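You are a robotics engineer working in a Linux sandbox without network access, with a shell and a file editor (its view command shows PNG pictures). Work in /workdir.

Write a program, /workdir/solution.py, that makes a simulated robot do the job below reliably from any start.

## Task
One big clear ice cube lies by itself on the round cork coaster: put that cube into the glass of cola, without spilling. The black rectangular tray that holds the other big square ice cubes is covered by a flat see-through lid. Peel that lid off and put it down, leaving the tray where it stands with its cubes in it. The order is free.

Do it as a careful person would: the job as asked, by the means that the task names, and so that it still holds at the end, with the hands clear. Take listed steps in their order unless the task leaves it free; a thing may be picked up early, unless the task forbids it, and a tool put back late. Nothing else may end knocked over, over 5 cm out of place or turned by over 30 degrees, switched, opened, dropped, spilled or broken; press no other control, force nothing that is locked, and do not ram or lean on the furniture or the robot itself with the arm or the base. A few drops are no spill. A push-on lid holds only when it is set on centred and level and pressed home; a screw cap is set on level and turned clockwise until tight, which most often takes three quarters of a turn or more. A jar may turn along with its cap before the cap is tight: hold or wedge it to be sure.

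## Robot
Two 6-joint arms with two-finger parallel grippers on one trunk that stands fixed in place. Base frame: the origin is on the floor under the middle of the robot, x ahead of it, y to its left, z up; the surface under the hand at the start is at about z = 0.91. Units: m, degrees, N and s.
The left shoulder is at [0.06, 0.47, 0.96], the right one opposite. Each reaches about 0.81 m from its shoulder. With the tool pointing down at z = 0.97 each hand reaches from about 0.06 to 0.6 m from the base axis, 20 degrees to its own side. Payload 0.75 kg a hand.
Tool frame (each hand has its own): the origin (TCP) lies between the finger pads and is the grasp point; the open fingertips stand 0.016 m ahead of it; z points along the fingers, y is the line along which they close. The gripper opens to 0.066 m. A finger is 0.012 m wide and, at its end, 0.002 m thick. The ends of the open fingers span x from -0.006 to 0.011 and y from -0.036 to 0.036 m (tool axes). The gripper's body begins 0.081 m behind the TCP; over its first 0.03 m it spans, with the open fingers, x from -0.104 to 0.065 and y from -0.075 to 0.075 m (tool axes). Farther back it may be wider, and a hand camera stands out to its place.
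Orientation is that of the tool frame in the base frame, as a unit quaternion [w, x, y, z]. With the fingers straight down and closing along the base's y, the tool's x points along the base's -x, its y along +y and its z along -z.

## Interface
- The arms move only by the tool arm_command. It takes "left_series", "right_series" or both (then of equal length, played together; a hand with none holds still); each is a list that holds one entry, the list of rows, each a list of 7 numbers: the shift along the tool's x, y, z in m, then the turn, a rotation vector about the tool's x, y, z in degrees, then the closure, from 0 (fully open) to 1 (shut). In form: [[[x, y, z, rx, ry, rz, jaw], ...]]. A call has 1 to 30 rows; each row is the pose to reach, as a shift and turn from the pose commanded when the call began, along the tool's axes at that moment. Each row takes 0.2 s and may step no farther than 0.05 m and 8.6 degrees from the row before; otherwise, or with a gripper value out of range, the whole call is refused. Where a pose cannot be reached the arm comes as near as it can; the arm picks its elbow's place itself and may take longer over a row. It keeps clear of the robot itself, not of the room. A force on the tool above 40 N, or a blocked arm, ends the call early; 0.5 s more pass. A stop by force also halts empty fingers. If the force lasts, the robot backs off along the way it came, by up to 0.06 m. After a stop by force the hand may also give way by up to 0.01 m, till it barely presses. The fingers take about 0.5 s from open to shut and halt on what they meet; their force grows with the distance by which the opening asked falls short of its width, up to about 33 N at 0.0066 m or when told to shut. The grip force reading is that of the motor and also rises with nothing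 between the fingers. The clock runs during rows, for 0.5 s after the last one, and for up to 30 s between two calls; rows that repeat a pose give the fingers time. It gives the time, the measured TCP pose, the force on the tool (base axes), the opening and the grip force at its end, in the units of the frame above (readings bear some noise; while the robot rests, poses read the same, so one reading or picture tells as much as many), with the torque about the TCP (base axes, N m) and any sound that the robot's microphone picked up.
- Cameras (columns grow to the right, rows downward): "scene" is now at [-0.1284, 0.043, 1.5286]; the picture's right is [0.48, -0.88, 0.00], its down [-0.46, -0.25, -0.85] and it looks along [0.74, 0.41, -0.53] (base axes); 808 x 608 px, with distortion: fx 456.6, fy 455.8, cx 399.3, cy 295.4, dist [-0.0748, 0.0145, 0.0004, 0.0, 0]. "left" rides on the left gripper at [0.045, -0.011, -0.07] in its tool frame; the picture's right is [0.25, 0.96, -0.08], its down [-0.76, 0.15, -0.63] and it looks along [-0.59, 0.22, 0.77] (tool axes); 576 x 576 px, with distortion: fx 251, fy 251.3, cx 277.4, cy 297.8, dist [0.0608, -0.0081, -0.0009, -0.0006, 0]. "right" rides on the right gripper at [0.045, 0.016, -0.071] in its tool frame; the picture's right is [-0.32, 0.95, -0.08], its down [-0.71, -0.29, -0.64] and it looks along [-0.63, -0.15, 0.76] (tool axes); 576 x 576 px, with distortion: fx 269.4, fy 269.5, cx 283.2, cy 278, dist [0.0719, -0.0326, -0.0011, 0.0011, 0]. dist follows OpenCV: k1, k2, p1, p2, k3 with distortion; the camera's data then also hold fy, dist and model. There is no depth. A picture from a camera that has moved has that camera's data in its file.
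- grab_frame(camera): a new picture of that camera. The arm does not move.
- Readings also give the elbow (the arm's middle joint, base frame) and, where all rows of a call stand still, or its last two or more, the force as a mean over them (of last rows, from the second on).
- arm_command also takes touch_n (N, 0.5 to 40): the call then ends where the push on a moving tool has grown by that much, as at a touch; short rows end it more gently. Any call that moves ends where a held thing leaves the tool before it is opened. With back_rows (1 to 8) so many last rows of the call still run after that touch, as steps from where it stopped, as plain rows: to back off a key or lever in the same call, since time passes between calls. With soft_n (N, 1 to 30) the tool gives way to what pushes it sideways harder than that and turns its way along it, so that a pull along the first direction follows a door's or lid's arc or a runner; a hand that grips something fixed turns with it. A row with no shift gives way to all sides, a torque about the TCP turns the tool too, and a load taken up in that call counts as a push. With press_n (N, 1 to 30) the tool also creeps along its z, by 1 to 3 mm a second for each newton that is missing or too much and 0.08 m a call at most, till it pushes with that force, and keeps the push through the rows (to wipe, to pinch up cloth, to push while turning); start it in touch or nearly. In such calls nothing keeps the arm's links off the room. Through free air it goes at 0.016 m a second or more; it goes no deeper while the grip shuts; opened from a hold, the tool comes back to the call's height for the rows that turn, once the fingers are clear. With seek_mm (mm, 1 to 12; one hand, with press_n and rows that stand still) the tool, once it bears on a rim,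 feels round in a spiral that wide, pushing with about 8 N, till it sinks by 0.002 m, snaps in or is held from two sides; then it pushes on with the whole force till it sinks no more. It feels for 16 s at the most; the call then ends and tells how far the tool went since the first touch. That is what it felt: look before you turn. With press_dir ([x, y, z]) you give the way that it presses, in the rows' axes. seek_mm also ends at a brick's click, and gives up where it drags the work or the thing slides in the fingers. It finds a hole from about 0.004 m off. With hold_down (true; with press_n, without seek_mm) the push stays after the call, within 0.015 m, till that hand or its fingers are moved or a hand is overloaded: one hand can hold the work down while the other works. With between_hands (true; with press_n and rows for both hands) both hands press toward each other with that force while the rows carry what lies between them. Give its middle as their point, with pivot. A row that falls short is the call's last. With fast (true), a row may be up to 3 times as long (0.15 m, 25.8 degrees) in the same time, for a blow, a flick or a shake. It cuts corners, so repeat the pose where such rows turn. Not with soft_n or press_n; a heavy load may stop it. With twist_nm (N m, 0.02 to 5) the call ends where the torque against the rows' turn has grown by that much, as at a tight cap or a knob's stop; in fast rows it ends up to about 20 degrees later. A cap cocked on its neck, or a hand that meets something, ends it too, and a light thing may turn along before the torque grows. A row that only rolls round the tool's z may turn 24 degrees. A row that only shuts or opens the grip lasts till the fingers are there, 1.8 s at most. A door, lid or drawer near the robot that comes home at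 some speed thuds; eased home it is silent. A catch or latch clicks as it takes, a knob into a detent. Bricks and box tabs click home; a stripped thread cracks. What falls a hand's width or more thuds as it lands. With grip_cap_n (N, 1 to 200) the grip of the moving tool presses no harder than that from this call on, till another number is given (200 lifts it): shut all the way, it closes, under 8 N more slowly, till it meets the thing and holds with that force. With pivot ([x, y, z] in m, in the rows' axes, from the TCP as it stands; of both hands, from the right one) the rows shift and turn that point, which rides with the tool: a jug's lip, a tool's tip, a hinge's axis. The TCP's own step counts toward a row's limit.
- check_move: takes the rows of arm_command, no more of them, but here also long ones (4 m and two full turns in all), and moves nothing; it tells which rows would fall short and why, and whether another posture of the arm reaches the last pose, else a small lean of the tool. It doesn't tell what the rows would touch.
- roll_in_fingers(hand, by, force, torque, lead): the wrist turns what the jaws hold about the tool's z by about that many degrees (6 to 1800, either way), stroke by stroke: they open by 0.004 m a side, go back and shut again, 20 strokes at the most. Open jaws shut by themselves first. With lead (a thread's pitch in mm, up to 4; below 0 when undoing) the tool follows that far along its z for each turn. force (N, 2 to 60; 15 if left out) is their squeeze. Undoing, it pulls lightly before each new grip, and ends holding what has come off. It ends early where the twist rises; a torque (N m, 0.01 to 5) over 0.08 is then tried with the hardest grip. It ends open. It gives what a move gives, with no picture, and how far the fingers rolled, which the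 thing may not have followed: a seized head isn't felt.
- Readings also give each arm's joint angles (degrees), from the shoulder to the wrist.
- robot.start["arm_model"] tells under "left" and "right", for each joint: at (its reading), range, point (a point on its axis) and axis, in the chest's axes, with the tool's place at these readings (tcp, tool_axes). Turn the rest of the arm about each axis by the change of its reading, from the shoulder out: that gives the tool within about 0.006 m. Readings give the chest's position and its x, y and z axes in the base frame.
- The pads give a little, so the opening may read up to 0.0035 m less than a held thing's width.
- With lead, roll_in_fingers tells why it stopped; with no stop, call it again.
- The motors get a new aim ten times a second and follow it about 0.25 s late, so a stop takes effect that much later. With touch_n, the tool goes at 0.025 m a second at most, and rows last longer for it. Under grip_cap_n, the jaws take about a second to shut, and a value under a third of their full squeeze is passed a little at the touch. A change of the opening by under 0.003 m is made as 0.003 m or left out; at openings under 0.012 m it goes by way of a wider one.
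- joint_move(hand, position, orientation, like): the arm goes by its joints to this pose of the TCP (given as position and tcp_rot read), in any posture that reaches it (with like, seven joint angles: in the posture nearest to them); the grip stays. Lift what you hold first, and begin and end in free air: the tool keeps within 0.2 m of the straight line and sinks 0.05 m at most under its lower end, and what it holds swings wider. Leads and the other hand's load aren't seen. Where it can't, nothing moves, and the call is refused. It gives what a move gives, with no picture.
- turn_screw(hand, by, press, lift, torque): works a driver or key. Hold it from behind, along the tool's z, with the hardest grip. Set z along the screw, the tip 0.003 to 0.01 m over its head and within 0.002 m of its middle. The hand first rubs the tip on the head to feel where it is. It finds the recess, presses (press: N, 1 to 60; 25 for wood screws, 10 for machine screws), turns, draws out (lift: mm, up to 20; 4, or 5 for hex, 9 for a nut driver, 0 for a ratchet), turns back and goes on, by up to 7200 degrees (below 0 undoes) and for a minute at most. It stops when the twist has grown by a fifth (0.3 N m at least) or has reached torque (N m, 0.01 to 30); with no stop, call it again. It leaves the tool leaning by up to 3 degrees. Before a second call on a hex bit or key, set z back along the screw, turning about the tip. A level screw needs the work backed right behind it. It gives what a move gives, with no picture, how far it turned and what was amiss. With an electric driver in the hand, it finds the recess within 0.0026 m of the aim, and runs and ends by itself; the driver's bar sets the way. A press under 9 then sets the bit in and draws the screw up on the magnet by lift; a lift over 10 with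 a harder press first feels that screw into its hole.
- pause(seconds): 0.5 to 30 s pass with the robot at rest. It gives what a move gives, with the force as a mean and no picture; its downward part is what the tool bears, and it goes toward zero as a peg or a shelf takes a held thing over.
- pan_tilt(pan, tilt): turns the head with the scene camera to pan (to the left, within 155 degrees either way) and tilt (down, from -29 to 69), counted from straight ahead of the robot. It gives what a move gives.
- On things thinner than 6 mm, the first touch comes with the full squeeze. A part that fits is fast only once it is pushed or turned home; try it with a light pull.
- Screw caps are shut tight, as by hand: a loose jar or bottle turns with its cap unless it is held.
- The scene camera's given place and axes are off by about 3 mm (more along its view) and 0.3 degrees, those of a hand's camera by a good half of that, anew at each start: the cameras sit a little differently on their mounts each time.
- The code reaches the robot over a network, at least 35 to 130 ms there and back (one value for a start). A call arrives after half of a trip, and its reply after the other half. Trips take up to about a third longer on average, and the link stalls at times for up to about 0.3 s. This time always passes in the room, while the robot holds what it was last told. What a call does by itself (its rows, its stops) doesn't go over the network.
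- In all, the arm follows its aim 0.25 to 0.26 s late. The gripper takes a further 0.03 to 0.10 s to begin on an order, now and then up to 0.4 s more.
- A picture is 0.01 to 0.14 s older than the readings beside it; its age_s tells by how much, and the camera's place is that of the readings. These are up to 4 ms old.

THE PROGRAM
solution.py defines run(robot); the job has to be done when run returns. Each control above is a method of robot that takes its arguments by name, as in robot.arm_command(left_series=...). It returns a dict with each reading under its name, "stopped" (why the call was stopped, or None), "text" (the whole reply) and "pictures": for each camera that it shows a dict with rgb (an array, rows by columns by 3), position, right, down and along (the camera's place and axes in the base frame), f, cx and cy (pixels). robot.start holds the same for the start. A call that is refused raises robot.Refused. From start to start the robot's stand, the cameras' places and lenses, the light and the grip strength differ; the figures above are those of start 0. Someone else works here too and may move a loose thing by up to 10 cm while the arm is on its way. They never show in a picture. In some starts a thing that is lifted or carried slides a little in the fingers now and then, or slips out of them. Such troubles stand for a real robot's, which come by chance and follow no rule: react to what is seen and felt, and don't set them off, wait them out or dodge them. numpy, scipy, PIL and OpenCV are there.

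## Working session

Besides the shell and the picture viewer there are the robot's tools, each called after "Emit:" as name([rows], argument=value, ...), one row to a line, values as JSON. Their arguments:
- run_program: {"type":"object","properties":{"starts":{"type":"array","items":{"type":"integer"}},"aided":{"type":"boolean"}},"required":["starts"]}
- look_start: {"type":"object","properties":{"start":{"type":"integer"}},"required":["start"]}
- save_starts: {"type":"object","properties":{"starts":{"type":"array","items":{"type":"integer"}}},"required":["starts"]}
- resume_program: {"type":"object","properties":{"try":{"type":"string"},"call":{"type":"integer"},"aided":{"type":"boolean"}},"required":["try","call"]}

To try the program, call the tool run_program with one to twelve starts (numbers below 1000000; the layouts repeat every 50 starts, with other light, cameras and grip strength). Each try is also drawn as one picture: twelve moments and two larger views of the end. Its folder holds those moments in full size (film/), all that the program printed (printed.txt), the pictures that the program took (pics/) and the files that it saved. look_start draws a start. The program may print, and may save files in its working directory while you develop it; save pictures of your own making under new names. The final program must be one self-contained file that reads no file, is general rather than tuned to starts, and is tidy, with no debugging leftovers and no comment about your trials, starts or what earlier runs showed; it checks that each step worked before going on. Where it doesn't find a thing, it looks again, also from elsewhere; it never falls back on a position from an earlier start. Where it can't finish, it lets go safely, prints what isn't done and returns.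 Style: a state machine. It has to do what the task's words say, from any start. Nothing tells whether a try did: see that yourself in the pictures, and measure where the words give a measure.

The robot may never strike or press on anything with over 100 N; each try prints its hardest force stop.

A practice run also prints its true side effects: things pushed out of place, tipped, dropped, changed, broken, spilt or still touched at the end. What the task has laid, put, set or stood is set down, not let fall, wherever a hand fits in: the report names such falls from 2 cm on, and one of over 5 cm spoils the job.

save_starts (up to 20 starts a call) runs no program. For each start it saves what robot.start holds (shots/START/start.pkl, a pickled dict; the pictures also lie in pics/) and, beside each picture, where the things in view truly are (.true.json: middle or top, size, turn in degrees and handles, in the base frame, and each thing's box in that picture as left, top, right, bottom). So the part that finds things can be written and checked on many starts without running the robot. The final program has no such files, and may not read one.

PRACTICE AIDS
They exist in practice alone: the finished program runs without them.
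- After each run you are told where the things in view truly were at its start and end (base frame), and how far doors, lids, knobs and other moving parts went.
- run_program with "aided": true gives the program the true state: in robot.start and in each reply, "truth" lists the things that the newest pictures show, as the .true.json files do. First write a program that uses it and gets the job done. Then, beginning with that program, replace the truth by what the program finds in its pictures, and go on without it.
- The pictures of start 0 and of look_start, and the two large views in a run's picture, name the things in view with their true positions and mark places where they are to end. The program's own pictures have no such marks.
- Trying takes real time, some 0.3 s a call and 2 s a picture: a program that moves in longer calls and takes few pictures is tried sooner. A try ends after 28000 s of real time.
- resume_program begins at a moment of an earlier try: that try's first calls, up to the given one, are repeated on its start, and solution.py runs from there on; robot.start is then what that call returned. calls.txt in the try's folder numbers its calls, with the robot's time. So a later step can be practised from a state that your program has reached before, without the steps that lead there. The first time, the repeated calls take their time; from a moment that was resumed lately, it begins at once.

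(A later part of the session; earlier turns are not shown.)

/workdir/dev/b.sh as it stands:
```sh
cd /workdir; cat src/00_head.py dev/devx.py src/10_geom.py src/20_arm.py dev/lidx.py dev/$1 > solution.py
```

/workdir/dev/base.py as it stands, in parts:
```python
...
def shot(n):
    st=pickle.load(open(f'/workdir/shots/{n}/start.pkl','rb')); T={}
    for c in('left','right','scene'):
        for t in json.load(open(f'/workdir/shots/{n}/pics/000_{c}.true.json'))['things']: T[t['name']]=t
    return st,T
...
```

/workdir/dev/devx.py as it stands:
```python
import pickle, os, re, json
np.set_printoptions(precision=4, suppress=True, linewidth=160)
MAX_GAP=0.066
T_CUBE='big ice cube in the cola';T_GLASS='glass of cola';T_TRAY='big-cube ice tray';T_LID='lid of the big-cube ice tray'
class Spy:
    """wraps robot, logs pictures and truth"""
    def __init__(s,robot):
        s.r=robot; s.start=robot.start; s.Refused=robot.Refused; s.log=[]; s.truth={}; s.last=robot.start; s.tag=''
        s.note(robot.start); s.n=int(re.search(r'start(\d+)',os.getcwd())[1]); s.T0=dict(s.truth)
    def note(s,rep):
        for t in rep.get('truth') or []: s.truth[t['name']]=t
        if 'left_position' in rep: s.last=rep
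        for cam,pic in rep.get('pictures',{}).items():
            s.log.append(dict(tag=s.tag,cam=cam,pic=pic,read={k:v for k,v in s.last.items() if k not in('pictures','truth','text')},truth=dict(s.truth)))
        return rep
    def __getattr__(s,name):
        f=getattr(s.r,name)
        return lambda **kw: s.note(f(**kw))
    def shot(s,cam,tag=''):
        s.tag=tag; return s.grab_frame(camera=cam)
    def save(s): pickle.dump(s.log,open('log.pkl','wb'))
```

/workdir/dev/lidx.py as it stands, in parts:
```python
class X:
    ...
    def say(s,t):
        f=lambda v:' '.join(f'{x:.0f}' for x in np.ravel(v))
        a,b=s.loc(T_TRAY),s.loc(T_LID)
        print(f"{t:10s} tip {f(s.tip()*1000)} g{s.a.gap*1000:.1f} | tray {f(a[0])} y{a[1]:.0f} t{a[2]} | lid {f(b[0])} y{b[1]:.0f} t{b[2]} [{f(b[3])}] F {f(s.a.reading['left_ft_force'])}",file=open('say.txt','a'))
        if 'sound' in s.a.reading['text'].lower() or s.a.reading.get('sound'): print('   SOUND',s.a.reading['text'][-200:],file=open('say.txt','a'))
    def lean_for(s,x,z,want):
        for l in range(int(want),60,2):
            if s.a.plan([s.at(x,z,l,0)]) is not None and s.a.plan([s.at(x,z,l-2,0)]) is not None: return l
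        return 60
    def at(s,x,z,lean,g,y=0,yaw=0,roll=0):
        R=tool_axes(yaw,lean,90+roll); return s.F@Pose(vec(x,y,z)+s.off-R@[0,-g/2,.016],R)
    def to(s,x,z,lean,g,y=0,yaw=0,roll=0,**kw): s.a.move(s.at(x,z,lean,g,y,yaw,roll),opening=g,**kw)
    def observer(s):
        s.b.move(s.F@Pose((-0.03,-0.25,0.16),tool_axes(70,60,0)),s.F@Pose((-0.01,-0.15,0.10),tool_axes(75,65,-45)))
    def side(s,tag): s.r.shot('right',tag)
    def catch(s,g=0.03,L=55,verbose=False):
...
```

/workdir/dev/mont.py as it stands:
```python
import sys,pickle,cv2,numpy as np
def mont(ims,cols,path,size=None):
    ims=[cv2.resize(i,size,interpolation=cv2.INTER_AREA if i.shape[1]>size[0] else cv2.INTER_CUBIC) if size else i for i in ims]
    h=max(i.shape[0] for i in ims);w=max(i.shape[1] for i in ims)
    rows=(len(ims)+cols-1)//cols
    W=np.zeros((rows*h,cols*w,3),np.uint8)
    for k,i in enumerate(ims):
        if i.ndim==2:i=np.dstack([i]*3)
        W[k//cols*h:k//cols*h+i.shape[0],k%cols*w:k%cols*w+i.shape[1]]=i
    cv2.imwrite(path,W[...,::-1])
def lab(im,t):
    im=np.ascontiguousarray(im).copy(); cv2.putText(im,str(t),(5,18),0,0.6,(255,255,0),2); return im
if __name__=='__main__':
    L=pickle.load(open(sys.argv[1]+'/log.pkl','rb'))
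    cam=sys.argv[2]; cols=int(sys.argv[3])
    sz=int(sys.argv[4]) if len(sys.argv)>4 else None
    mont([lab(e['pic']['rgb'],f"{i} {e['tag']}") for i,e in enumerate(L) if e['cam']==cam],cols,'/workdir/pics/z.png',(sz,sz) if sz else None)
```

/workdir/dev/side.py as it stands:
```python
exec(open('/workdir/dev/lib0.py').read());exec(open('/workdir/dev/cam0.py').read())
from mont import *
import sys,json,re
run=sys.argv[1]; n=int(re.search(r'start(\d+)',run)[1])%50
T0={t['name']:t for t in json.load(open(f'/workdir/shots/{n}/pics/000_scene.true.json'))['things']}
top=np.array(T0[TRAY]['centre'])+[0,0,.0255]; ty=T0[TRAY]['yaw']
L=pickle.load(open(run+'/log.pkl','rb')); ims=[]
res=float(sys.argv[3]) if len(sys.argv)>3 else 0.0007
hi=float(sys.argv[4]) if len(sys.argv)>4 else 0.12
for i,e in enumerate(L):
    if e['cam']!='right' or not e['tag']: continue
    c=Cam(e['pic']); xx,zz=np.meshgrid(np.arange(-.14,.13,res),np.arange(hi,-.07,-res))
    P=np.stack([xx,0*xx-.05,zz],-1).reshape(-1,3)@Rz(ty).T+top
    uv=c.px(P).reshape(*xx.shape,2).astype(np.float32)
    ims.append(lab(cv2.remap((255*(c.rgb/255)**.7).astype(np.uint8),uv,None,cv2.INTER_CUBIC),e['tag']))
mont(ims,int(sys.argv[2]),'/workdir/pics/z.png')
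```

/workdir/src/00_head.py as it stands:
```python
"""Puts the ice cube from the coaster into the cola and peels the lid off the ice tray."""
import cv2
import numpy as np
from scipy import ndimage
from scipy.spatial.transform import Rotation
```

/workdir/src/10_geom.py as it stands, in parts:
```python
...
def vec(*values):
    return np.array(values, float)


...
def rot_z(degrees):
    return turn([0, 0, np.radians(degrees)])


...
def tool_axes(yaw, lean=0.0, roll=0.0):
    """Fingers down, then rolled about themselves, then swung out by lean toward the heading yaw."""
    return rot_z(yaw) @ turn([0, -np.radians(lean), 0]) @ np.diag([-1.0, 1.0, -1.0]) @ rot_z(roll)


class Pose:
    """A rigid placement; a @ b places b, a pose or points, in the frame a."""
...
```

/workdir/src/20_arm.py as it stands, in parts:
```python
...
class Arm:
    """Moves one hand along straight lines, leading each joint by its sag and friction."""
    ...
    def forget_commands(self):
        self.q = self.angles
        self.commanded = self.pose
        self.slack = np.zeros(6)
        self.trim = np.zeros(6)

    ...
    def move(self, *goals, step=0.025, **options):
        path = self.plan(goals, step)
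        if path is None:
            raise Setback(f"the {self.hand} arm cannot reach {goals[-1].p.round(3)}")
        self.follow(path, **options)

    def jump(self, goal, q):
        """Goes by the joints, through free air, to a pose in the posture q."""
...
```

```bash
cd /workdir/dev && python3 - <<'EOF'
s=open('lidx.py').read()
s=s.replace("""    def at(s,x,z,lean,g,y=0,yaw=0,roll=0):
        R=tool_axes(yaw,lean,90+roll); return s.F@Pose(vec(x,y,z)""","""    y0=0; yaw0=0
    def at(s,x,z,lean,g,y=0,yaw=0,roll=0):
        y+=s.y0; yaw+=s.yaw0
        R=tool_axes(yaw,lean,90+roll); return s.F@Pose(vec(x,y,z)""")
open('lidx.py','w').write(s)
EOF
cat > e15.py <<'EOF'
def run(robot):
    s=X(robot); a=s.a; s.y0=.035
    obs=s.r.n%50 in(5,9)
    try:
        if obs: s.observer()
        s.catch(verbose=True)
        s.to(-.067,.010,55,.03,step=.003); s.say('in')
        if obs: s.side('in')
        s.to(-.066,.016,55,0,rest=4); s.say('shut')
        for i,(x,z,l) in enumerate([(-58,30,55),(-50,42,40),(-40,52,25),(-30,60,15)]+[(-30+k*5,60+k*7,15) for k in range(1,15)]):
            l=s.lean_for(x/1e3,z/1e3,l)
            s.to(x/1e3,z/1e3,l,0,step=.003); s.say(f'L{l}')
            if obs and i%2==0: s.side(f'{x} {z}')
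    except Setback as e: s.say(str(e))
    finally: s.r.save()
EOF
sh b.sh e15.py
```

```text
(no output)
```

Emit:
run_program(starts=[1,5,25], aided=true)

```text
start 1: the program ran to its end; ended at 75 s after 46 calls; force stops 0; side effects: cube tray lid is still touched; picture: runs/017_start1/film.png
truly, at the start (base frame, m): big ice cube in the cola middle [0.433, 0.095, 0.931], turned -89.0 degrees; glass of cola middle [0.446, 0.54, 0.951], turned -75.0 degrees; big-cube ice tray middle [0.53, 0.319, 0.931], turned 6.0 degrees; lid of the big-cube ice tray middle [0.53, 0.319, 0.955], turned 6.0 degrees; kitchen scale tare button middle [0.66, -0.557, 0.924], slid to -0.0 (shut 0.0, open 0.002); coaster middle [0.433, 0.095, 0.908], turned -89.0 degrees
truly, at the end (base frame, m): big ice cube in the cola middle [0.433, 0.095, 0.931], turned -89.0 degrees; glass of cola middle [0.446, 0.54, 0.951], turned -75.0 degrees; big-cube ice tray middle [0.507, 0.327, 0.938], turned 0.0 degrees; lid of the big-cube ice tray middle [0.582, 0.328, 1.051], turned -15.0 degrees; big ice cube middle [0.557, 0.353, 0.943], turned 0.0 degrees; big ice cube middle [0.557, 0.302, 0.943], turned 0.0 degrees; big ice cube middle [0.506, 0.352, 0.938], turned 0.0 degrees; big ice cube middle [0.506, 0.301, 0.938], turned 0.0 degrees; big ice cube middle [0.456, 0.301, 0.933], turned 0.0 degrees; sliver of ice middle [0.716, 0.128, 0.944], turned -61.0 degrees; domed top of the ice ball mould middle [0.672, 0.105, 0.946], turned -57.0 degrees; ice ball mould middle [0.672, 0.105, 0.918], turned -57.0 degrees; coaster middle [0.433, 0.095, 0.908], turned -89.0 degrees; kitchen scale tare button middle [0.66, -0.557, 0.924], slid to -0.0 (shut 0.0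, open 0.002); top drawer unit drawer middle [0.517, 0.107, 0.775], slid to 0.0 (shut 0.0, open 0.475)
truly, parts that move: kitchen scale tare button slides from 0 (shut) to 2 (open) mm: -0 at the start, -0 to -0 on the way, -0 at the end; top drawer unit drawer slides from 0 (shut) to 475 (open) mm: 0 at the start, 0 to 0 on the way, 0 at the end; left unit drawer slides from 0 (shut) to 475 (open) mm: 0 at the start, 0 to 0 on the way, 0 at the end; second drawer unit drawer slides from 0 (shut) to 475 (open) mm: 0 at the start, 0 to 0 on the way, 0 at the end

start 5: the program ran to its end; ended at 72 s after 50 calls; force stops 0; side effects: cube tray lid is still touched; picture: runs/017_start5/film.png
truly, at the start (base frame, m): big ice cube in the cola middle [0.394, -0.071, 0.929], turned -92.0 degrees; glass of cola middle [0.429, 0.327, 0.949], turned -77.0 degrees; big-cube ice tray middle [0.497, 0.13, 0.928], turned 2.0 degrees; lid of the big-cube ice tray middle [0.497, 0.13, 0.953], turned 2.0 degrees; lid of the spare ice tray middle [0.604, -0.387, 0.953], turned -84.0 degrees; spare ice tray middle [0.604, -0.387, 0.928], turned -84.0 degrees; coaster middle [0.394, -0.071, 0.906], turned -92.0 degrees
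truly, at the end (base frame, m): big ice cube in the cola middle [0.394, -0.071, 0.929], turned -92.0 degrees; glass of cola middle [0.429, 0.327, 0.949], turned -77.0 degrees; big-cube ice tray middle [0.477, 0.134, 0.931], turned -2.0 degrees; lid of the big-cube ice tray middle [0.54, 0.131, 1.038], turned 1.0 degrees; big ice cube middle [0.476, 0.108, 0.931], turned -2.0 degrees; big ice cube middle [0.527, 0.107, 0.933], turned -2.0 degrees; coaster middle [0.394, -0.071, 0.906], turned -92.0 degrees; big ice cube middle [0.425, 0.109, 0.929], turned -2.0 degrees; big ice cube middle [0.529, 0.158, 0.933], turned -2.0 degrees; big ice cube middle [0.477, 0.159, 0.931], turned -2.0 degrees; domed top of the ice ball mould middle [0.625, -0.093, 0.943], turned -60.0 degrees; ice ball mould middle [0.625, -0.093, 0.915], turned -60.0 degrees; floor of the far left cell of the big-cube ice tra middle [0.427, 0.161, 0.906], slid to -0.0 (shut 0.0, open 0.03); top drawer unit drawer middle [0.471, -0.081, 0.772], slid to 0.0 (shut 0.0, open 0.475); twisted glass middle [0.797, -0.241, 0.949], turned -96.0 degrees; lid of the spare ice tray middle [0.604, -0.387, 0.953], turned -84.0 degrees
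truly, parts that move: top drawer unit drawer slides from 0 (shut) to 475 (open) mm: 0 at the start, 0 to 0 on the way, 0 at the end; second drawer unit drawer slides from 0 (shut) to 475 (open) mm: 0 at the start, 0 to 0 on the way, 0 at the end; left unit drawer slides from 0 (shut) to 475 (open) mm: 0 at the start, 0 to 0 on the way, 0 at the end; floor of the far left cell of the big-cube ice tra slides from 0 (shut) to 30 (open) mm: -0 at the start, -0 to -0 on the way, -0 at the end

start 25: the program ran to its end; ended at 72 s after 43 calls; force stops 0; side effects: cube tray lid is still touched; picture: runs/017_start25/film.png
truly, at the start (base frame, m): big ice cube in the cola middle [0.381, 0.125, 0.933], turned -76.0 degrees; glass of cola middle [0.419, 0.517, 0.953], turned -105.0 degrees; big-cube ice tray middle [0.489, 0.319, 0.932], turned 2.0 degrees; lid of the big-cube ice tray middle [0.489, 0.319, 0.957], turned 2.0 degrees; coaster middle [0.381, 0.125, 0.91], turned -76.0 degrees; kitchen scale tare button middle [0.568, -0.564, 0.926], slid to -0.0 (shut 0.0, open 0.002); kitchen scale middle [0.652, -0.506, 0.916], turned -88.0 degrees; right unit drawer middle [0.486, -0.424, 0.776], slid to 0.0 (shut 0.0, open 0.475)
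truly, at the end (base frame, m): big ice cube in the cola middle [0.381, 0.125, 0.933], turned -76.0 degrees; glass of cola middle [0.419, 0.517, 0.953], turned -105.0 degrees; big-cube ice tray middle [0.481, 0.327, 0.94], turned -5.0 degrees; lid of the big-cube ice tray middle [0.543, 0.321, 1.052], turned -4.0 degrees; big ice cube middle [0.535, 0.348, 0.945], turned -5.0 degrees; big ice cube middle [0.531, 0.297, 0.945], turned -5.0 degrees; big ice cube middle [0.483, 0.352, 0.94], turned -5.0 degrees; big ice cube middle [0.48, 0.301, 0.94], turned -5.0 degrees; big ice cube middle [0.428, 0.306, 0.935], turned -6.0 degrees; floor of the far left cell of the big-cube ice tra middle [0.435, 0.357, 0.912], slid to -0.0 (shut 0.0, open 0.03); domed top of the ice ball mould middle [0.618, 0.096, 0.947], turned -60.0 degrees; sliver of ice middle [0.664, 0.117, 0.945], turned -64.0 degrees; ice ball mould middle [0.618, 0.096, 0.919], turned -60.0 degrees; coaster middle [0.381, 0.125, 0.91], turned -76.0 degrees; kitchen scale tare button middle [0.568, -0.564, 0.926], slid to -0.0 (shut 0.0, open 0.002); kitchen scale middle [0.652, -0.506, 0.916], turned -88.0 degrees
truly, parts that move: kitchen scale tare button slides from 0 (shut) to 2 (open) mm: -0 at the start, -0 to -0 on the way, -0 at the end; right unit drawer slides from 0 (shut) to 475 (open) mm: 0 at the start, 0 to 0 on the way, 0 at the end; top drawer unit drawer slides from 0 (shut) to 475 (open) mm: 0 at the start, 0 to 0 on the way, 0 at the end; left unit drawer slides from 0 (shut) to 475 (open) mm: 0 at the start, 0 to 0 on the way, 0 at the end; second drawer unit drawer slides from 0 (shut) to 475 (open) mm: 0 at the start, 0 to 0 on the way, 0 at the end; floor of the far left cell of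 the big-cube ice tra slides from 0 (shut) to 30 (open) mm: -0 at the start, -0 to -0 on the way, -0 at the end
```

```bash
cd /workdir && for n in 1 5 25; do echo == $n; cat runs/017_start$n/say.txt | sed 's/ F .*//'| tail -n +4; done; cd dev; python3 side.py ../runs/017_start5 4 0.0007 0.15
```

```text
== 1
rise       tip -79 33 -4 g30.2 | tray 3 2 -25 y-2 t0 | lid 2 2 -1 y-2 t0 [-4 3]
rise       tip -79 34 -3 g30.2 | tray 3 2 -25 y-2 t0 | lid 3 2 0 y-2 t0 [-4 4]
rise       tip -80 34 -0 g30.2 | tray 3 2 -24 y-2 t1 | lid 3 2 1 y-2 t1 [-5 6]
rise       tip -80 34 3 g30.2 | tray 4 2 -22 y-2 t2 | lid 4 2 2 y-2 t2 [-5 9]
rise       tip -80 34 5 g30.2 | tray 4 2 -22 y-3 t3 | lid 5 1 3 y-3 t3 [-5 10]
rise       tip -78 34 12 g30.0 | tray 4 3 -25 y-3 t0 | lid 5 2 6 y-3 t0 [-4 17]
caught off [0.011 0.    0.003] tip -82 34 9 g30.0 | tray 4 3 -25 y-3 t0 | lid 5 2 6 y-3 t0 [-4 17]
in         tip -67 34 10 g30.0 | tray 4 3 -25 y-3 t0 | lid 6 2 11 y-3 t0 [-4 26]
shut       tip -66 35 15 g2.1 | tray 1 4 -25 y-3 t0 | lid 4 4 13 y-3 t0 [-4 31]
L55        tip -59 35 30 g2.0 | tray 1 4 -25 y-3 t0 | lid 4 4 20 y-4 t2 [-6 47]
L40        tip -51 37 39 g2.0 | tray 1 4 -25 y-5 t0 | lid 5 3 27 y-5 t1 [-6 60]
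L25        tip -42 36 47 g2.0 | tray -2 1 -24 y-6 t1 | lid 2 2 33 y-6 t2 [-6 72]
L15        tip -31 36 55 g2.0 | tray 0 2 -19 y-6 t5 | lid 6 1 38 y-6 t6 [-6 82]
L15        tip -26 36 62 g1.9 | tray 3 2 -14 y-6 t9 | lid 10 1 41 y-6 t11 [-7 90]
L15        tip -22 35 69 g1.9 | tray 6 1 -8 y-7 t14 | lid 15 0 43 y-7 t15 [-8 96]
L15        tip -17 35 75 g1.9 | tray 7 1 -3 y-7 t18 | lid 18 0 46 y-7 t20 [-9 102]
L15        tip -12 35 82 g1.9 | tray 8 1 3 y-8 t23 | lid 21 -0 48 y-8 t25 [-11 108]
L15        tip -6 35 88 g1.9 | tray 8 2 6 y-8 t26 | lid 23 1 51 y-8 t31 [-13 114]
L15        tip 0 35 97 g1.9 | tray -14 5 -14 y-8 t9 | lid 37 0 43 y-10 t65 [-36 124]
L15        tip 4 34 108 g1.9 | tray -21 7 -25 y-8 t0 | lid 34 -1 54 y-10 t64 [-25 134]
L15        tip 9 34 116 g1.9 | tray -21 7 -25 y-8 t0 | lid 36 0 60 y-11 t68 [-21 142]
L15        tip 14 34 123 g1.9 | tray -21 7 -25 y-8 t0 | lid 39 -0 66 y-12 t72 [-18 150]
L15        tip 18 33 129 g1.9 | tray -21 7 -25 y-8 t0 | lid 41 -0 72 y-13 t75 [-13 156]
L15        tip 24 33 135 g1.9 | tray -21 7 -25 y-8 t0 | lid 43 -1 76 y-15 t78 [-9 162]
L15        tip 29 34 140 g1.9 | tray -21 7 -24 y-8 t1 | lid 46 1 80 y-16 t81 [-5 166]
L15        tip 34 34 148 g1.9 | tray -22 8 -20 y-7 t4 | lid 48 2 88 y-19 t84 [2 173]
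L17        tip 41 35 155 g2.0 | tray -22 10 -19 y-6 t6 | lid 53 4 94 y-21 t87 [9 179]
== 5
rise       tip -82 34 -7 g30.2 | tray 1 1 -24 y-1 t0 | lid 2 1 0 y-1 t0 [-4 5]
rise       tip -82 34 -4 g30.2 | tray 2 1 -23 y-1 t1 | lid 2 1 1 y-1 t1 [-4 7]
rise       tip -82 34 0 g30.2 | tray 2 1 -22 y-1 t2 | lid 3 1 3 y-1 t2 [-4 10]
rise       tip -81 33 7 g29.9 | tray 3 2 -25 y-2 t0 | lid 3 2 6 y-2 t0 [-4 16]
caught off [-0.007  0.    -0.002] tip -84 33 9 g29.9 | tray 3 2 -25 y-2 t0 | lid 3 2 6 y-2 t0 [-4 16]
in         tip -67 35 10 g29.9 | tray 3 2 -25 y-2 t0 | lid 4 2 10 y-2 t0 [-4 25]
shut       tip -65 35 15 g1.8 | tray 0 3 -24 y-2 t1 | lid 2 2 14 y-2 t1 [-4 31]
L55        tip -59 34 29 g1.8 | tray 0 2 -23 y-2 t1 | lid 3 2 20 y-2 t1 [-4 44]
L40        tip -50 36 40 g1.4 | tray 0 3 -25 y-4 t0 | lid 4 3 25 y-4 t3 [-5 55]
L25        tip -39 37 48 g1.4 | tray 0 3 -25 y-4 t0 | lid 3 3 30 y-4 t2 [-6 65]
L15        tip -30 37 54 g1.4 | tray -4 2 -25 y-5 t0 | lid -1 2 33 y-5 t2 [-6 73]
L15        tip -26 37 61 g1.4 | tray -3 2 -20 y-5 t3 | lid 2 2 36 y-5 t5 [-6 79]
L15        tip -20 36 67 g1.4 | tray -1 2 -16 y-5 t7 | lid 5 2 39 y-5 t10 [-7 85]
L15        tip -15 36 75 g1.4 | tray -6 2 -25 y-5 t0 | lid 15 0 27 y-5 t39 [-39 93]
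L15        tip -10 36 81 g1.4 | tray -10 3 -25 y-5 t0 | lid 18 0 26 y-5 t50 [-46 99]
L15        tip -7 35 87 g1.4 | tray -20 3 -24 y-5 t0 | lid 16 0 27 y-5 t61 [-50 105]
L15        tip -0 35 97 g1.4 | tray -20 3 -25 y-5 t0 | lid 25 0 35 y-4 t67 [-44 115]
L15        tip 4 35 106 g1.4 | tray -20 3 -25 y-5 t0 | lid 29 -0 45 y-5 t64 [-33 123]
L15        tip 9 35 115 g1.4 | tray -20 3 -25 y-5 t0 | lid 28 -1 56 y-5 t59 [-18 133]
L15        tip 14 35 121 g1.4 | tray -20 3 -25 y-5 t0 | lid 31 -0 61 y-6 t63 [-16 139]
L15        tip 20 36 128 g1.4 | tray -20 3 -25 y-5 t0 | lid 31 -0 65 y-6 t66 [-14 145]
L17        tip 28 37 136 g1.4 | tray -20 3 -25 y-5 t0 | lid 34 -1 71 y-6 t70 [-10 151]
L21        tip 29 34 143 g1.4 | tray -20 3 -25 y-5 t0 | lid 38 -1 77 y-5 t74 [-6 159]
L23        tip 33 36 155 g1.4 | tray -21 5 -20 y-4 t4 | lid 39 1 87 y-5 t77 [5 171]
L25        tip 41 34 153 g1.4 | tray -20 5 -22 y-4 t2 | lid 43 -1 85 y-1 t80 [0 169]
== 25
rise       tip -79 34 -4 g30.0 | tray 2 -0 -25 y-1 t0 | lid 2 -0 0 y-1 t0 [-4 3]
rise       tip -79 34 -4 g30.4 | tray 2 -0 -25 y-1 t0 | lid 2 -0 0 y-1 t0 [-4 4]
rise       tip -79 34 -1 g30.4 | tray 2 -0 -24 y-1 t1 | lid 3 -0 1 y-1 t1 [-4 6]
rise       tip -80 34 1 g30.4 | tray 3 -0 -23 y-1 t1 | lid 3 -0 2 y-1 t1 [-4 7]
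rise       tip -79 34 9 g30.0 | tray 3 1 -25 y-2 t0 | lid 3 1 5 y-2 t0 [-4 14]
caught off [0.004 0.    0.003] tip -82 34 6 g30.0 | tray 3 1 -25 y-2 t0 | lid 3 1 5 y-2 t0 [-4 14]
in         tip -67 33 10 g30.0 | tray 3 1 -25 y-2 t0 | lid 4 1 11 y-2 t0 [-4 26]
shut       tip -66 36 15 g1.9 | tray -1 3 -24 y-2 t1 | lid 1 3 14 y-2 t1 [-4 31]
L55        tip -59 35 29 g1.9 | tray -1 3 -24 y-2 t1 | lid 2 2 21 y-2 t1 [-4 46]
L40        tip -51 37 40 g1.9 | tray -1 3 -25 y-4 t0 | lid 3 3 27 y-4 t3 [-7 60]
L25        tip -41 37 51 g1.9 | tray -1 2 -25 y-4 t0 | lid 4 2 30 y-4 t10 [-15 75]
L15        tip -31 37 59 g1.9 | tray -1 2 -25 y-6 t0 | lid 4 1 32 y-4 t14 [-19 83]
L15        tip -27 36 65 g1.9 | tray -2 3 -25 y-8 t0 | lid 4 -0 33 y-5 t18 [-22 89]
L15        tip -22 36 70 g1.9 | tray -2 4 -24 y-9 t1 | lid 4 -0 35 y-6 t20 [-23 95]
L15        tip -16 35 80 g1.9 | tray -3 5 -25 y-9 t0 | lid 25 -3 41 y-6 t34 [-20 103]
L15        tip -11 34 88 g1.9 | tray -3 5 -25 y-9 t0 | lid 28 -3 46 y-6 t39 [-19 111]
L15        tip -6 35 95 g1.9 | tray -3 5 -25 y-9 t0 | lid 31 -2 49 y-6 t46 [-20 119]
L15        tip -1 34 101 g1.9 | tray -3 5 -25 y-9 t0 | lid 34 -2 53 y-6 t51 [-19 125]
L15        tip 4 34 108 g1.9 | tray -3 5 -25 y-9 t0 | lid 37 -2 58 y-6 t55 [-16 133]
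L15        tip 9 33 115 g1.9 | tray -3 5 -25 y-9 t0 | lid 39 -2 63 y-6 t59 [-12 139]
L15        tip 13 33 123 g1.9 | tray -3 5 -25 y-9 t0 | lid 41 -2 69 y-7 t62 [-8 147]
L15        tip 19 33 128 g1.9 | tray -3 5 -25 y-9 t0 | lid 45 -4 73 y-7 t66 [-7 151]
L15        tip 25 35 135 g1.9 | tray -4 7 -23 y-8 t1 | lid 48 -1 77 y-6 t70 [-4 159]
L15        tip 30 34 141 g1.9 | tray -5 7 -21 y-8 t2 | lid 50 -1 83 y-6 t72 [0 165]
L15        tip 34 35 148 g1.9 | tray -7 7 -20 y-7 t4 | lid 52 0 89 y-6 t75 [5 172]
L15        tip 39 34 155 g1.9 | tray -8 8 -18 y-7 t6 | lid 54 0 95 y-6 t78 [10 178]
```

View /workdir/pics/z.png

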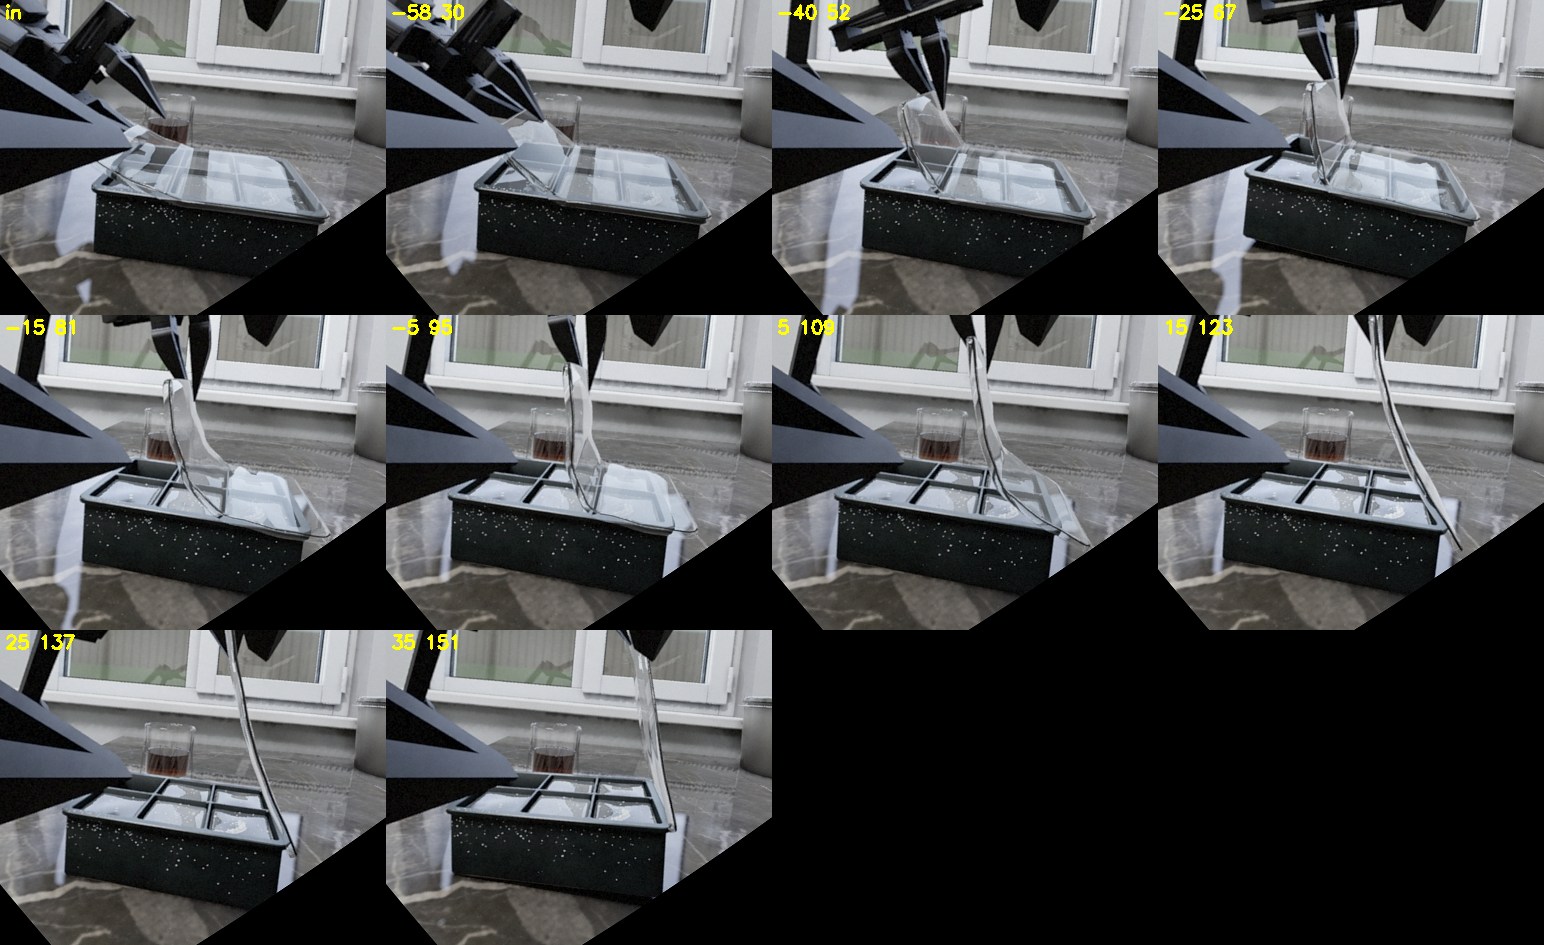

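```bash
cd /workdir/dev && cat > e16.py <<'EOF'
def run(robot):
    s=X(robot); a=s.a
    obs=s.r.n%50 in(5,9)
    try:
        if obs: s.observer()
        s.catch()
        s.to(-.067,.010,55,.03,step=.003); s.say('in')
        s.to(-.066,.016,55,0,rest=4); s.say('shut')
        for i,(x,z,l) in enumerate([(-60,22,55)]+[(-60+k*8,22,55) for k in range(1,6)]+[(-20+k*8,22+k*10,55) for k in range(1,12)]):
            l=s.lean_for(x/1e3,z/1e3,l)
            s.to(x/1e3,z/1e3,l,0,step=.003); s.say(f'L{l}')
            if obs and i%2==0: s.side(f'{x} {z}')
    except Setback as e: s.say(str(e))
    finally: s.r.save()
EOF
sh b.sh e16.py
```

```text
(no output)
```

Emit:
run_program(starts=[1,5,25], aided=true)

```text
start 1: the program ran to its end; ended at 74 s after 44 calls; force stops 0; side effects: cube tray tipped; cube tray was pushed out of place; cube tray lid is still touched; cube tray was moved or tipped; cube tray does not stay where it was left; picture: runs/018_start1/film.png
truly, at the start (base frame, m): big ice cube in the cola middle [0.433, 0.095, 0.931], turned -89.0 degrees; glass of cola middle [0.446, 0.54, 0.951], turned -75.0 degrees; big-cube ice tray middle [0.53, 0.319, 0.931], turned 6.0 degrees; lid of the big-cube ice tray middle [0.53, 0.319, 0.955], turned 6.0 degrees; kitchen scale tare button middle [0.66, -0.557, 0.924], slid to -0.0 (shut 0.0, open 0.002); coaster middle [0.433, 0.095, 0.908], turned -89.0 degrees
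truly, at the end (base frame, m): big ice cube in the cola middle [0.433, 0.095, 0.931], turned -89.0 degrees; glass of cola middle [0.446, 0.54, 0.951], turned -75.0 degrees; big-cube ice tray middle [0.607, 0.332, 1.004], turned 4.0 degrees; lid of the big-cube ice tray middle [0.627, 0.332, 1.028], turned 4.0 degrees; floor of the near left cell of the big-cube ice tr middle [0.554, 0.304, 1.02], slid to -0.0 (shut 0.0, open 0.03); floor of the far left cell of the big-cube ice tra middle [0.552, 0.355, 1.022], slid to -0.0 (shut 0.0, open 0.03); floor of the near middle cell of the big-cube ice  middle [0.592, 0.306, 0.985], slid to -0.0 (shut 0.0, open 0.03); floor of the far middle cell of the big-cube ice t middle [0.59, 0.357, 0.987], slid to -0.0 (shut 0.0, open 0.03); floor of the near right cell of the big-cube ice t middle [0.629, 0.309, 0.95], slid to -0.0 (shut 0.0, open 0.03); floor of the far right cell of the big-cube ice tr middle [0.627, 0.36, 0.952], slid to -0.0 (shut 0.0, open 0.03); sliver of ice middle [0.716, 0.128, 0.944], turned -61.0 degrees; domed top of the ice ball mould middle [0.672, 0.105, 0.946], turned -57.0 degrees; ice ball mould middle [0.672, 0.105, 0.918], turned -57.0 degrees; coaster middle [0.433, 0.095, 0.908], turned -89.0 degrees; top drawer unit drawer middle [0.517, 0.107, 0.775], slid to 0.0 (shut 0.0, open 0.475); kitchen scale tare button middle [0.66, -0.557, 0.924], slid to -0.0 (shut 0.0, open 0.002)
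truly, parts that move: kitchen scale tare button slides from 0 (shut) to 2 (open) mm: -0 at the start, -0 to -0 on the way, -0 at the end; top drawer unit drawer slides from 0 (shut) to 475 (open) mm: 0 at the start, 0 to 0 on the way, 0 at the end; left unit drawer slides from 0 (shut) to 475 (open) mm: 0 at the start, 0 to 0 on the way, 0 at the end; second drawer unit drawer slides from 0 (shut) to 475 (open) mm: 0 at the start, 0 to 0 on the way, 0 at the end; floor of the near left cell of the big-cube ice tr slides from 0 (shut) to 30 (open) mm: -0 at the start, -0 to -0 on the way, -0 at the end; floor of the far left cell of the big-cube ice tra slides from 0 (shut) to 30 (open) mm: -0 at the start, -0 to -0 on the way, -0 at the end; floor of the near middle cell of the big-cube ice  slides from 0 (shut) to 30 (open) mm: -0 at the start, -0 to -0 on the way, -0 at the end; floor of the far middle cell of the big-cube ice t slides from 0 (shut) to 30 (open) mm: -0 at the start, -0 to -0 on the way, -0 at the end

start 5: the program ran to its end; ended at 74 s after 50 calls; force stops 0; side effects: cube tray was pushed out of place; cube tray lid is still touched; cube tray was moved or tipped; picture: runs/018_start5/film.png
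truly, at the start (base frame, m): big ice cube in the cola middle [0.394, -0.071, 0.929], turned -92.0 degrees; glass of cola middle [0.429, 0.327, 0.949], turned -77.0 degrees; big-cube ice tray middle [0.497, 0.13, 0.928], turned 2.0 degrees; lid of the big-cube ice tray middle [0.497, 0.13, 0.953], turned 2.0 degrees; lid of the spare ice tray middle [0.604, -0.387, 0.953], turned -84.0 degrees; spare ice tray middle [0.604, -0.387, 0.928], turned -84.0 degrees; coaster middle [0.394, -0.071, 0.906], turned -92.0 degrees
truly, at the end (base frame, m): big ice cube in the cola middle [0.394, -0.071, 0.929], turned -92.0 degrees; glass of cola middle [0.429, 0.327, 0.949], turned -77.0 degrees; big-cube ice tray middle [0.57, 0.136, 0.96], turned -3.0 degrees; lid of the big-cube ice tray middle [0.603, 0.133, 1.011], turned 1.0 degrees; big ice cube middle [0.57, 0.161, 0.96], turned -3.0 degrees; big ice cube middle [0.619, 0.158, 0.976], turned -3.0 degrees; big ice cube middle [0.568, 0.11, 0.959], turned -3.0 degrees; big ice cube middle [0.617, 0.108, 0.975], turned -3.0 degrees; big ice cube middle [0.519, 0.112, 0.943], turned -3.0 degrees; floor of the far left cell of the big-cube ice tra middle [0.53, 0.164, 0.922], slid to -0.0 (shut 0.0, open 0.03); coaster middle [0.394, -0.071, 0.906], turned -92.0 degrees; domed top of the ice ball mould middle [0.625, -0.093, 0.943], turned -60.0 degrees; ice ball mould middle [0.625, -0.093, 0.915], turned -60.0 degrees; top drawer unit drawer middle [0.471, -0.081, 0.772], slid to 0.0 (shut 0.0, open 0.475); twisted glass middle [0.797, -0.241, 0.949], turned -96.0 degrees; lid of the spare ice tray middle [0.604, -0.387, 0.953], turned -84.0 degrees
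truly, parts that move: top drawer unit drawer slides from 0 (shut) to 475 (open) mm: 0 at the start, 0 to 0 on the way, 0 at the end; second drawer unit drawer slides from 0 (shut) to 475 (open) mm: 0 at the start, 0 to 0 on the way, 0 at the end; left unit drawer slides from 0 (shut) to 475 (open) mm: 0 at the start, 0 to 0 on the way, 0 at the end; floor of the far left cell of the big-cube ice tra slides from 0 (shut) to 30 (open) mm: -0 at the start, -0 to -0 on the way, -0 at the end

start 25: the program ran to its end; ended at 73 s after 43 calls; force stops 0; side effects: cube tray tipped; cube tray was pushed out of place; cube tray lid is still touched; cube tray was moved or tipped; cube tray does not stay where it was left; picture: runs/018_start25/film.png
truly, at the start (base frame, m): big ice cube in the cola middle [0.381, 0.125, 0.933], turned -76.0 degrees; glass of cola middle [0.419, 0.517, 0.953], turned -105.0 degrees; big-cube ice tray middle [0.489, 0.319, 0.932], turned 2.0 degrees; lid of the big-cube ice tray middle [0.489, 0.319, 0.957], turned 2.0 degrees; coaster middle [0.381, 0.125, 0.91], turned -76.0 degrees; kitchen scale tare button middle [0.568, -0.564, 0.926], slid to -0.0 (shut 0.0, open 0.002); kitchen scale middle [0.652, -0.506, 0.916], turned -88.0 degrees; right unit drawer middle [0.486, -0.424, 0.776], slid to 0.0 (shut 0.0, open 0.475)
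truly, at the end (base frame, m): big ice cube in the cola middle [0.381, 0.125, 0.933], turned -76.0 degrees; glass of cola middle [0.419, 0.517, 0.953], turned -105.0 degrees; big-cube ice tray middle [0.566, 0.322, 1.004], turned -2.0 degrees; lid of the big-cube ice tray middle [0.585, 0.321, 1.029], turned -2.0 degrees; floor of the near left cell of the big-cube ice tr middle [0.511, 0.299, 1.021], slid to -0.0 (shut 0.0, open 0.03); floor of the near middle cell of the big-cube ice  middle [0.548, 0.298, 0.986], slid to -0.0 (shut 0.0, open 0.03); sliver of ice middle [0.664, 0.117, 0.945], turned -64.0 degrees; domed top of the ice ball mould middle [0.618, 0.096, 0.947], turned -60.0 degrees; ice ball mould middle [0.618, 0.096, 0.919], turned -60.0 degrees; coaster middle [0.381, 0.125, 0.91], turned -76.0 degrees; kitchen scale tare button middle [0.568, -0.564, 0.926], slid to -0.0 (shut 0.0, open 0.002); top drawer unit drawer middle [0.464, 0.107, 0.776], slid to 0.0 (shut 0.0, open 0.475); kitchen scale middle [0.652, -0.506, 0.916], turned -88.0 degrees; right unit drawer middle [0.486, -0.424, 0.776], slid to 0.0 (shut 0.0, open 0.475)
truly, parts that move: kitchen scale tare button slides from 0 (shut) to 2 (open) mm: -0 at the start, -0 to -0 on the way, -0 at the end; right unit drawer slides from 0 (shut) to 475 (open) mm: 0 at the start, 0 to 0 on the way, 0 at the end; top drawer unit drawer slides from 0 (shut) to 475 (open) mm: 0 at the start, 0 to 0 on the way, 0 at the end; left unit drawer slides from 0 (shut) to 475 (open) mm: 0 at the start, 0 to 0 on the way, 0 at the end; second drawer unit drawer slides from 0 (shut) to 475 (open) mm: 0 at the start, 0 to 0 on the way, 0 at the end; floor of the near left cell of the big-cube ice tr slides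 from 0 (shut) to 30 (open) mm: -0 at the start, -0 to -0 on the way, -0 at the end; floor of the near middle cell of the big-cube ice  slides from 0 (shut) to 30 (open) mm: -0 at the start, -0 to -0 on the way, -0 at the end
```

```bash
cd /workdir && for n in 1 5 25; do echo == $n; cat runs/018_start$n/say.txt | sed 's/ F .*//'| tail -n +3; done; cd dev; python3 side.py ../runs/018_start5 3 0.0008 0.15
```

```text
== 1
shut       tip -65 -0 13 g2.1 | tray -1 2 -25 y-1 t0 | lid 2 2 13 y-1 t0 [-4 30]
L55        tip -61 -1 18 g2.0 | tray 2 1 -24 y-1 t1 | lid 5 0 16 y-1 t1 [-5 36]
L55        tip -54 -2 23 g2.0 | tray 8 -1 -24 y-2 t1 | lid 11 -1 18 y-2 t1 [-5 40]
L55        tip -46 -3 23 g2.0 | tray 15 -2 -24 y-2 t1 | lid 18 -2 18 y-2 t1 [-5 41]
L55        tip -38 -3 24 g2.0 | tray 22 -2 -25 y-2 t1 | lid 25 -3 18 y-2 t1 [-5 41]
L55        tip -30 -4 24 g2.0 | tray 30 -3 -25 y-3 t0 | lid 33 -3 19 y-3 t0 [-4 42]
L55        tip -22 -4 24 g2.0 | tray 38 -4 -25 y-3 t0 | lid 41 -4 19 y-3 t0 [-4 42]
L55        tip -14 -4 33 g2.0 | tray 38 -4 -25 y-3 t0 | lid 41 -4 23 y-3 t0 [-4 50]
L55        tip -6 -4 39 g2.0 | tray 38 -3 -25 y-3 t0 | lid 42 -3 26 y-3 t1 [-5 57]
L55        tip 1 -3 46 g1.9 | tray 40 -2 -22 y-4 t2 | lid 44 -3 30 y-4 t3 [-6 66]
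L55        tip 9 -4 55 g1.9 | tray 43 -3 -15 y-4 t8 | lid 50 -2 34 y-4 t9 [-7 76]
L55        tip 17 -3 65 g1.9 | tray 48 -2 -7 y-4 t15 | lid 58 -2 38 y-4 t15 [-9 84]
L55        tip 26 -2 73 g1.9 | tray 53 0 1 y-3 t21 | lid 66 -1 41 y-3 t22 [-11 94]
L55        tip 35 -1 82 g1.9 | tray 58 2 9 y-3 t29 | lid 74 1 44 y-3 t30 [-14 102]
L55        tip 42 0 90 g1.9 | tray 59 4 18 y-2 t38 | lid 77 3 46 y-2 t38 [-18 112]
L55        tip 50 -0 100 g1.9 | tray 63 4 28 y-2 t43 | lid 82 2 52 y-2 t43 [-15 120]
L55        tip 58 -1 109 g1.9 | tray 71 4 37 y-2 t43 | lid 90 2 62 y-2 t43 [-6 130]
L55        tip 66 -0 119 g1.9 | tray 78 5 47 y-2 t43 | lid 98 3 72 y-2 t44 [3 140]
== 5
shut       tip -65 -0 13 g2.2 | tray 3 2 -24 y-1 t0 | lid 5 2 14 y-1 t0 [-4 31]
L55        tip -61 -1 20 g1.8 | tray 4 1 -24 y-1 t1 | lid 7 1 17 y-1 t1 [-4 39]
L55        tip -56 -2 22 g1.8 | tray 8 -0 -24 y-2 t1 | lid 11 -0 18 y-2 t1 [-4 41]
L55        tip -49 -4 22 g1.8 | tray 15 -3 -24 y-3 t1 | lid 18 -3 18 y-3 t1 [-4 41]
L55        tip -40 -4 25 g1.8 | tray 22 -4 -24 y-3 t1 | lid 25 -4 19 y-3 t1 [-4 43]
L55        tip -33 -4 22 g1.8 | tray 30 -4 -24 y-4 t0 | lid 33 -4 18 y-4 t0 [-4 40]
L55        tip -24 -4 26 g1.8 | tray 36 -5 -25 y-4 t0 | lid 39 -5 19 y-4 t0 [-4 43]
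L55        tip -17 -5 33 g1.8 | tray 37 -5 -25 y-4 t0 | lid 39 -5 23 y-4 t0 [-4 50]
L55        tip -8 -5 39 g1.8 | tray 37 -5 -25 y-4 t0 | lid 39 -5 26 y-4 t0 [-4 55]
L55        tip 0 -5 48 g1.8 | tray 37 -4 -25 y-4 t0 | lid 55 -6 21 y-5 t18 [-23 65]
L55        tip 9 -4 56 g1.8 | tray 36 -2 -25 y-4 t0 | lid 57 -4 21 y-5 t25 [-29 73]
L55        tip 16 -2 64 g1.8 | tray 36 1 -25 y-3 t0 | lid 63 -1 19 y-4 t39 [-41 81]
L55        tip 26 -0 70 g1.8 | tray 34 3 -25 y-2 t0 | lid 70 1 18 y-2 t52 [-50 87]
L55        tip 34 -1 78 g1.8 | tray 37 5 -20 y-4 t3 | lid 76 0 22 y-2 t58 [-50 95]
L55        tip 43 -0 88 g1.8 | tray 46 4 -16 y-4 t7 | lid 85 0 29 y-1 t60 [-43 103]
L55        tip 51 0 97 g1.8 | tray 56 5 -9 y-4 t12 | lid 92 1 39 y-1 t61 [-34 113]
L55        tip 59 -0 108 g1.8 | tray 66 5 -2 y-4 t16 | lid 99 -0 48 y-1 t62 [-25 123]
L55        tip 67 -1 118 g1.8 | tray 73 3 6 y-5 t18 | lid 106 -1 57 y-1 t63 [-17 133]
== 25
shut       tip -66 -0 14 g2.3 | tray 1 1 -24 y-1 t0 | lid 3 1 13 y-1 t0 [-4 31]
L55        tip -61 -1 19 g2.3 | tray 4 1 -24 y-1 t1 | lid 7 -0 16 y-1 t1 [-4 36]
L55        tip -54 -2 22 g2.3 | tray 10 -1 -24 y-2 t1 | lid 13 -1 18 y-2 t1 [-4 40]
L55        tip -47 -2 22 g2.3 | tray 17 -2 -24 y-2 t1 | lid 20 -3 17 y-2 t1 [-4 39]
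L55        tip -38 -2 23 g2.3 | tray 25 -3 -25 y-3 t0 | lid 28 -3 18 y-3 t0 [-4 39]
L55        tip -30 -2 24 g2.3 | tray 33 -4 -25 y-4 t0 | lid 36 -4 18 y-4 t0 [-4 40]
L55        tip -21 -3 22 g1.9 | tray 41 -4 -25 y-4 t0 | lid 44 -5 18 y-4 t0 [-4 39]
L55        tip -13 -2 31 g1.9 | tray 42 -4 -25 y-4 t0 | lid 45 -5 22 y-4 t0 [-4 48]
L55        tip -6 -1 39 g1.9 | tray 42 -4 -25 y-4 t0 | lid 45 -5 26 y-4 t0 [-4 56]
L55        tip 1 -1 46 g1.9 | tray 43 -3 -21 y-5 t3 | lid 47 -4 30 y-5 t3 [-5 64]
L55        tip 10 -2 56 g1.9 | tray 46 -4 -15 y-5 t8 | lid 53 -5 34 y-5 t8 [-6 75]
L55        tip 17 -2 65 g1.9 | tray 50 -4 -7 y-5 t15 | lid 60 -4 38 y-5 t15 [-8 83]
L55        tip 26 -1 74 g1.9 | tray 55 -3 1 y-4 t21 | lid 67 -3 41 y-4 t22 [-10 93]
L55        tip 33 -1 83 g1.9 | tray 56 -2 9 y-4 t29 | lid 71 -2 44 y-4 t29 [-13 101]
L55        tip 42 -0 92 g1.9 | tray 58 -0 18 y-4 t37 | lid 75 -2 47 y-4 t38 [-17 111]
L55        tip 50 0 101 g1.9 | tray 61 1 27 y-4 t43 | lid 80 -2 52 y-4 t44 [-16 119]
L55        tip 58 -1 110 g1.9 | tray 69 -0 37 y-4 t43 | lid 88 -2 61 y-4 t44 [-6 129]
L55        tip 66 -1 120 g1.9 | tray 76 0 46 y-4 t43 | lid 96 -1 71 y-4 t44 [3 139]
```

```bash
cd /workdir && tail -n 28 runs/017_start5/calls.txt | cut -c1-100; cd dev; cat > e17.py <<'EOF'
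def run(robot):
    s=X.__new__(X); s.r=Spy(robot); s.a=Arm(s.r,'left'); s.b=Arm(s.r,'right'); s.T=s.r.truth
    s.ty=2; s.F=Pose((0.497,0.13,0.9535),rot_z(2)); s.off=vec(-.007,0,-.002)
    b=s.b; b.reading=s.a.reading=s.r.pause(seconds=.5); b.forget_commands(); b.jump(None,b.q)
    R=tool_axes(70,70,-90)
    P=lambda x,y,z: s.F@Pose(vec(x,y,z)-R@[0,0,.016],R)
    try:
        s.say('0')
        b.move(P(-.06,-.12,.04),opening=0); b.move(P(-.035,-.035,.02),step=.01); s.say('in')
        for z in np.arange(.03,.11,.008):
            b.move(P(-.035,-.035,z),step=.004); s.say(f'{z:.3f}')
            if abs(z-.07)<.002: s.r.shot('scene'); s.r.shot('left')
    finally: s.r.save()
EOF
sh b.sh e17.py
```

```text
23 39.2 s arm_command
24 41.4 s arm_command
25 41.4 s grab_frame
26 43.9 s arm_command
27 46.2 s arm_command
28 46.3 s grab_frame
29 48.5 s arm_command
30 50.1 s arm_command
31 50.2 s grab_frame
32 51.8 s arm_command
33 53.5 s arm_command
34 53.5 s grab_frame
35 55.1 s arm_command
36 56.7 s arm_command
37 56.8 s grab_frame
38 58.4 s arm_command
39 60.0 s arm_command
40 60.1 s grab_frame
41 61.7 s arm_command
42 63.3 s arm_command
43 63.4 s grab_frame
44 65.0 s arm_command
45 66.6 s arm_command
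46 66.7 s grab_frame
47 68.3 s arm_command
48 69.9 s arm_command
49 70.0 s grab_frame
50 71.6 s arm_command
```

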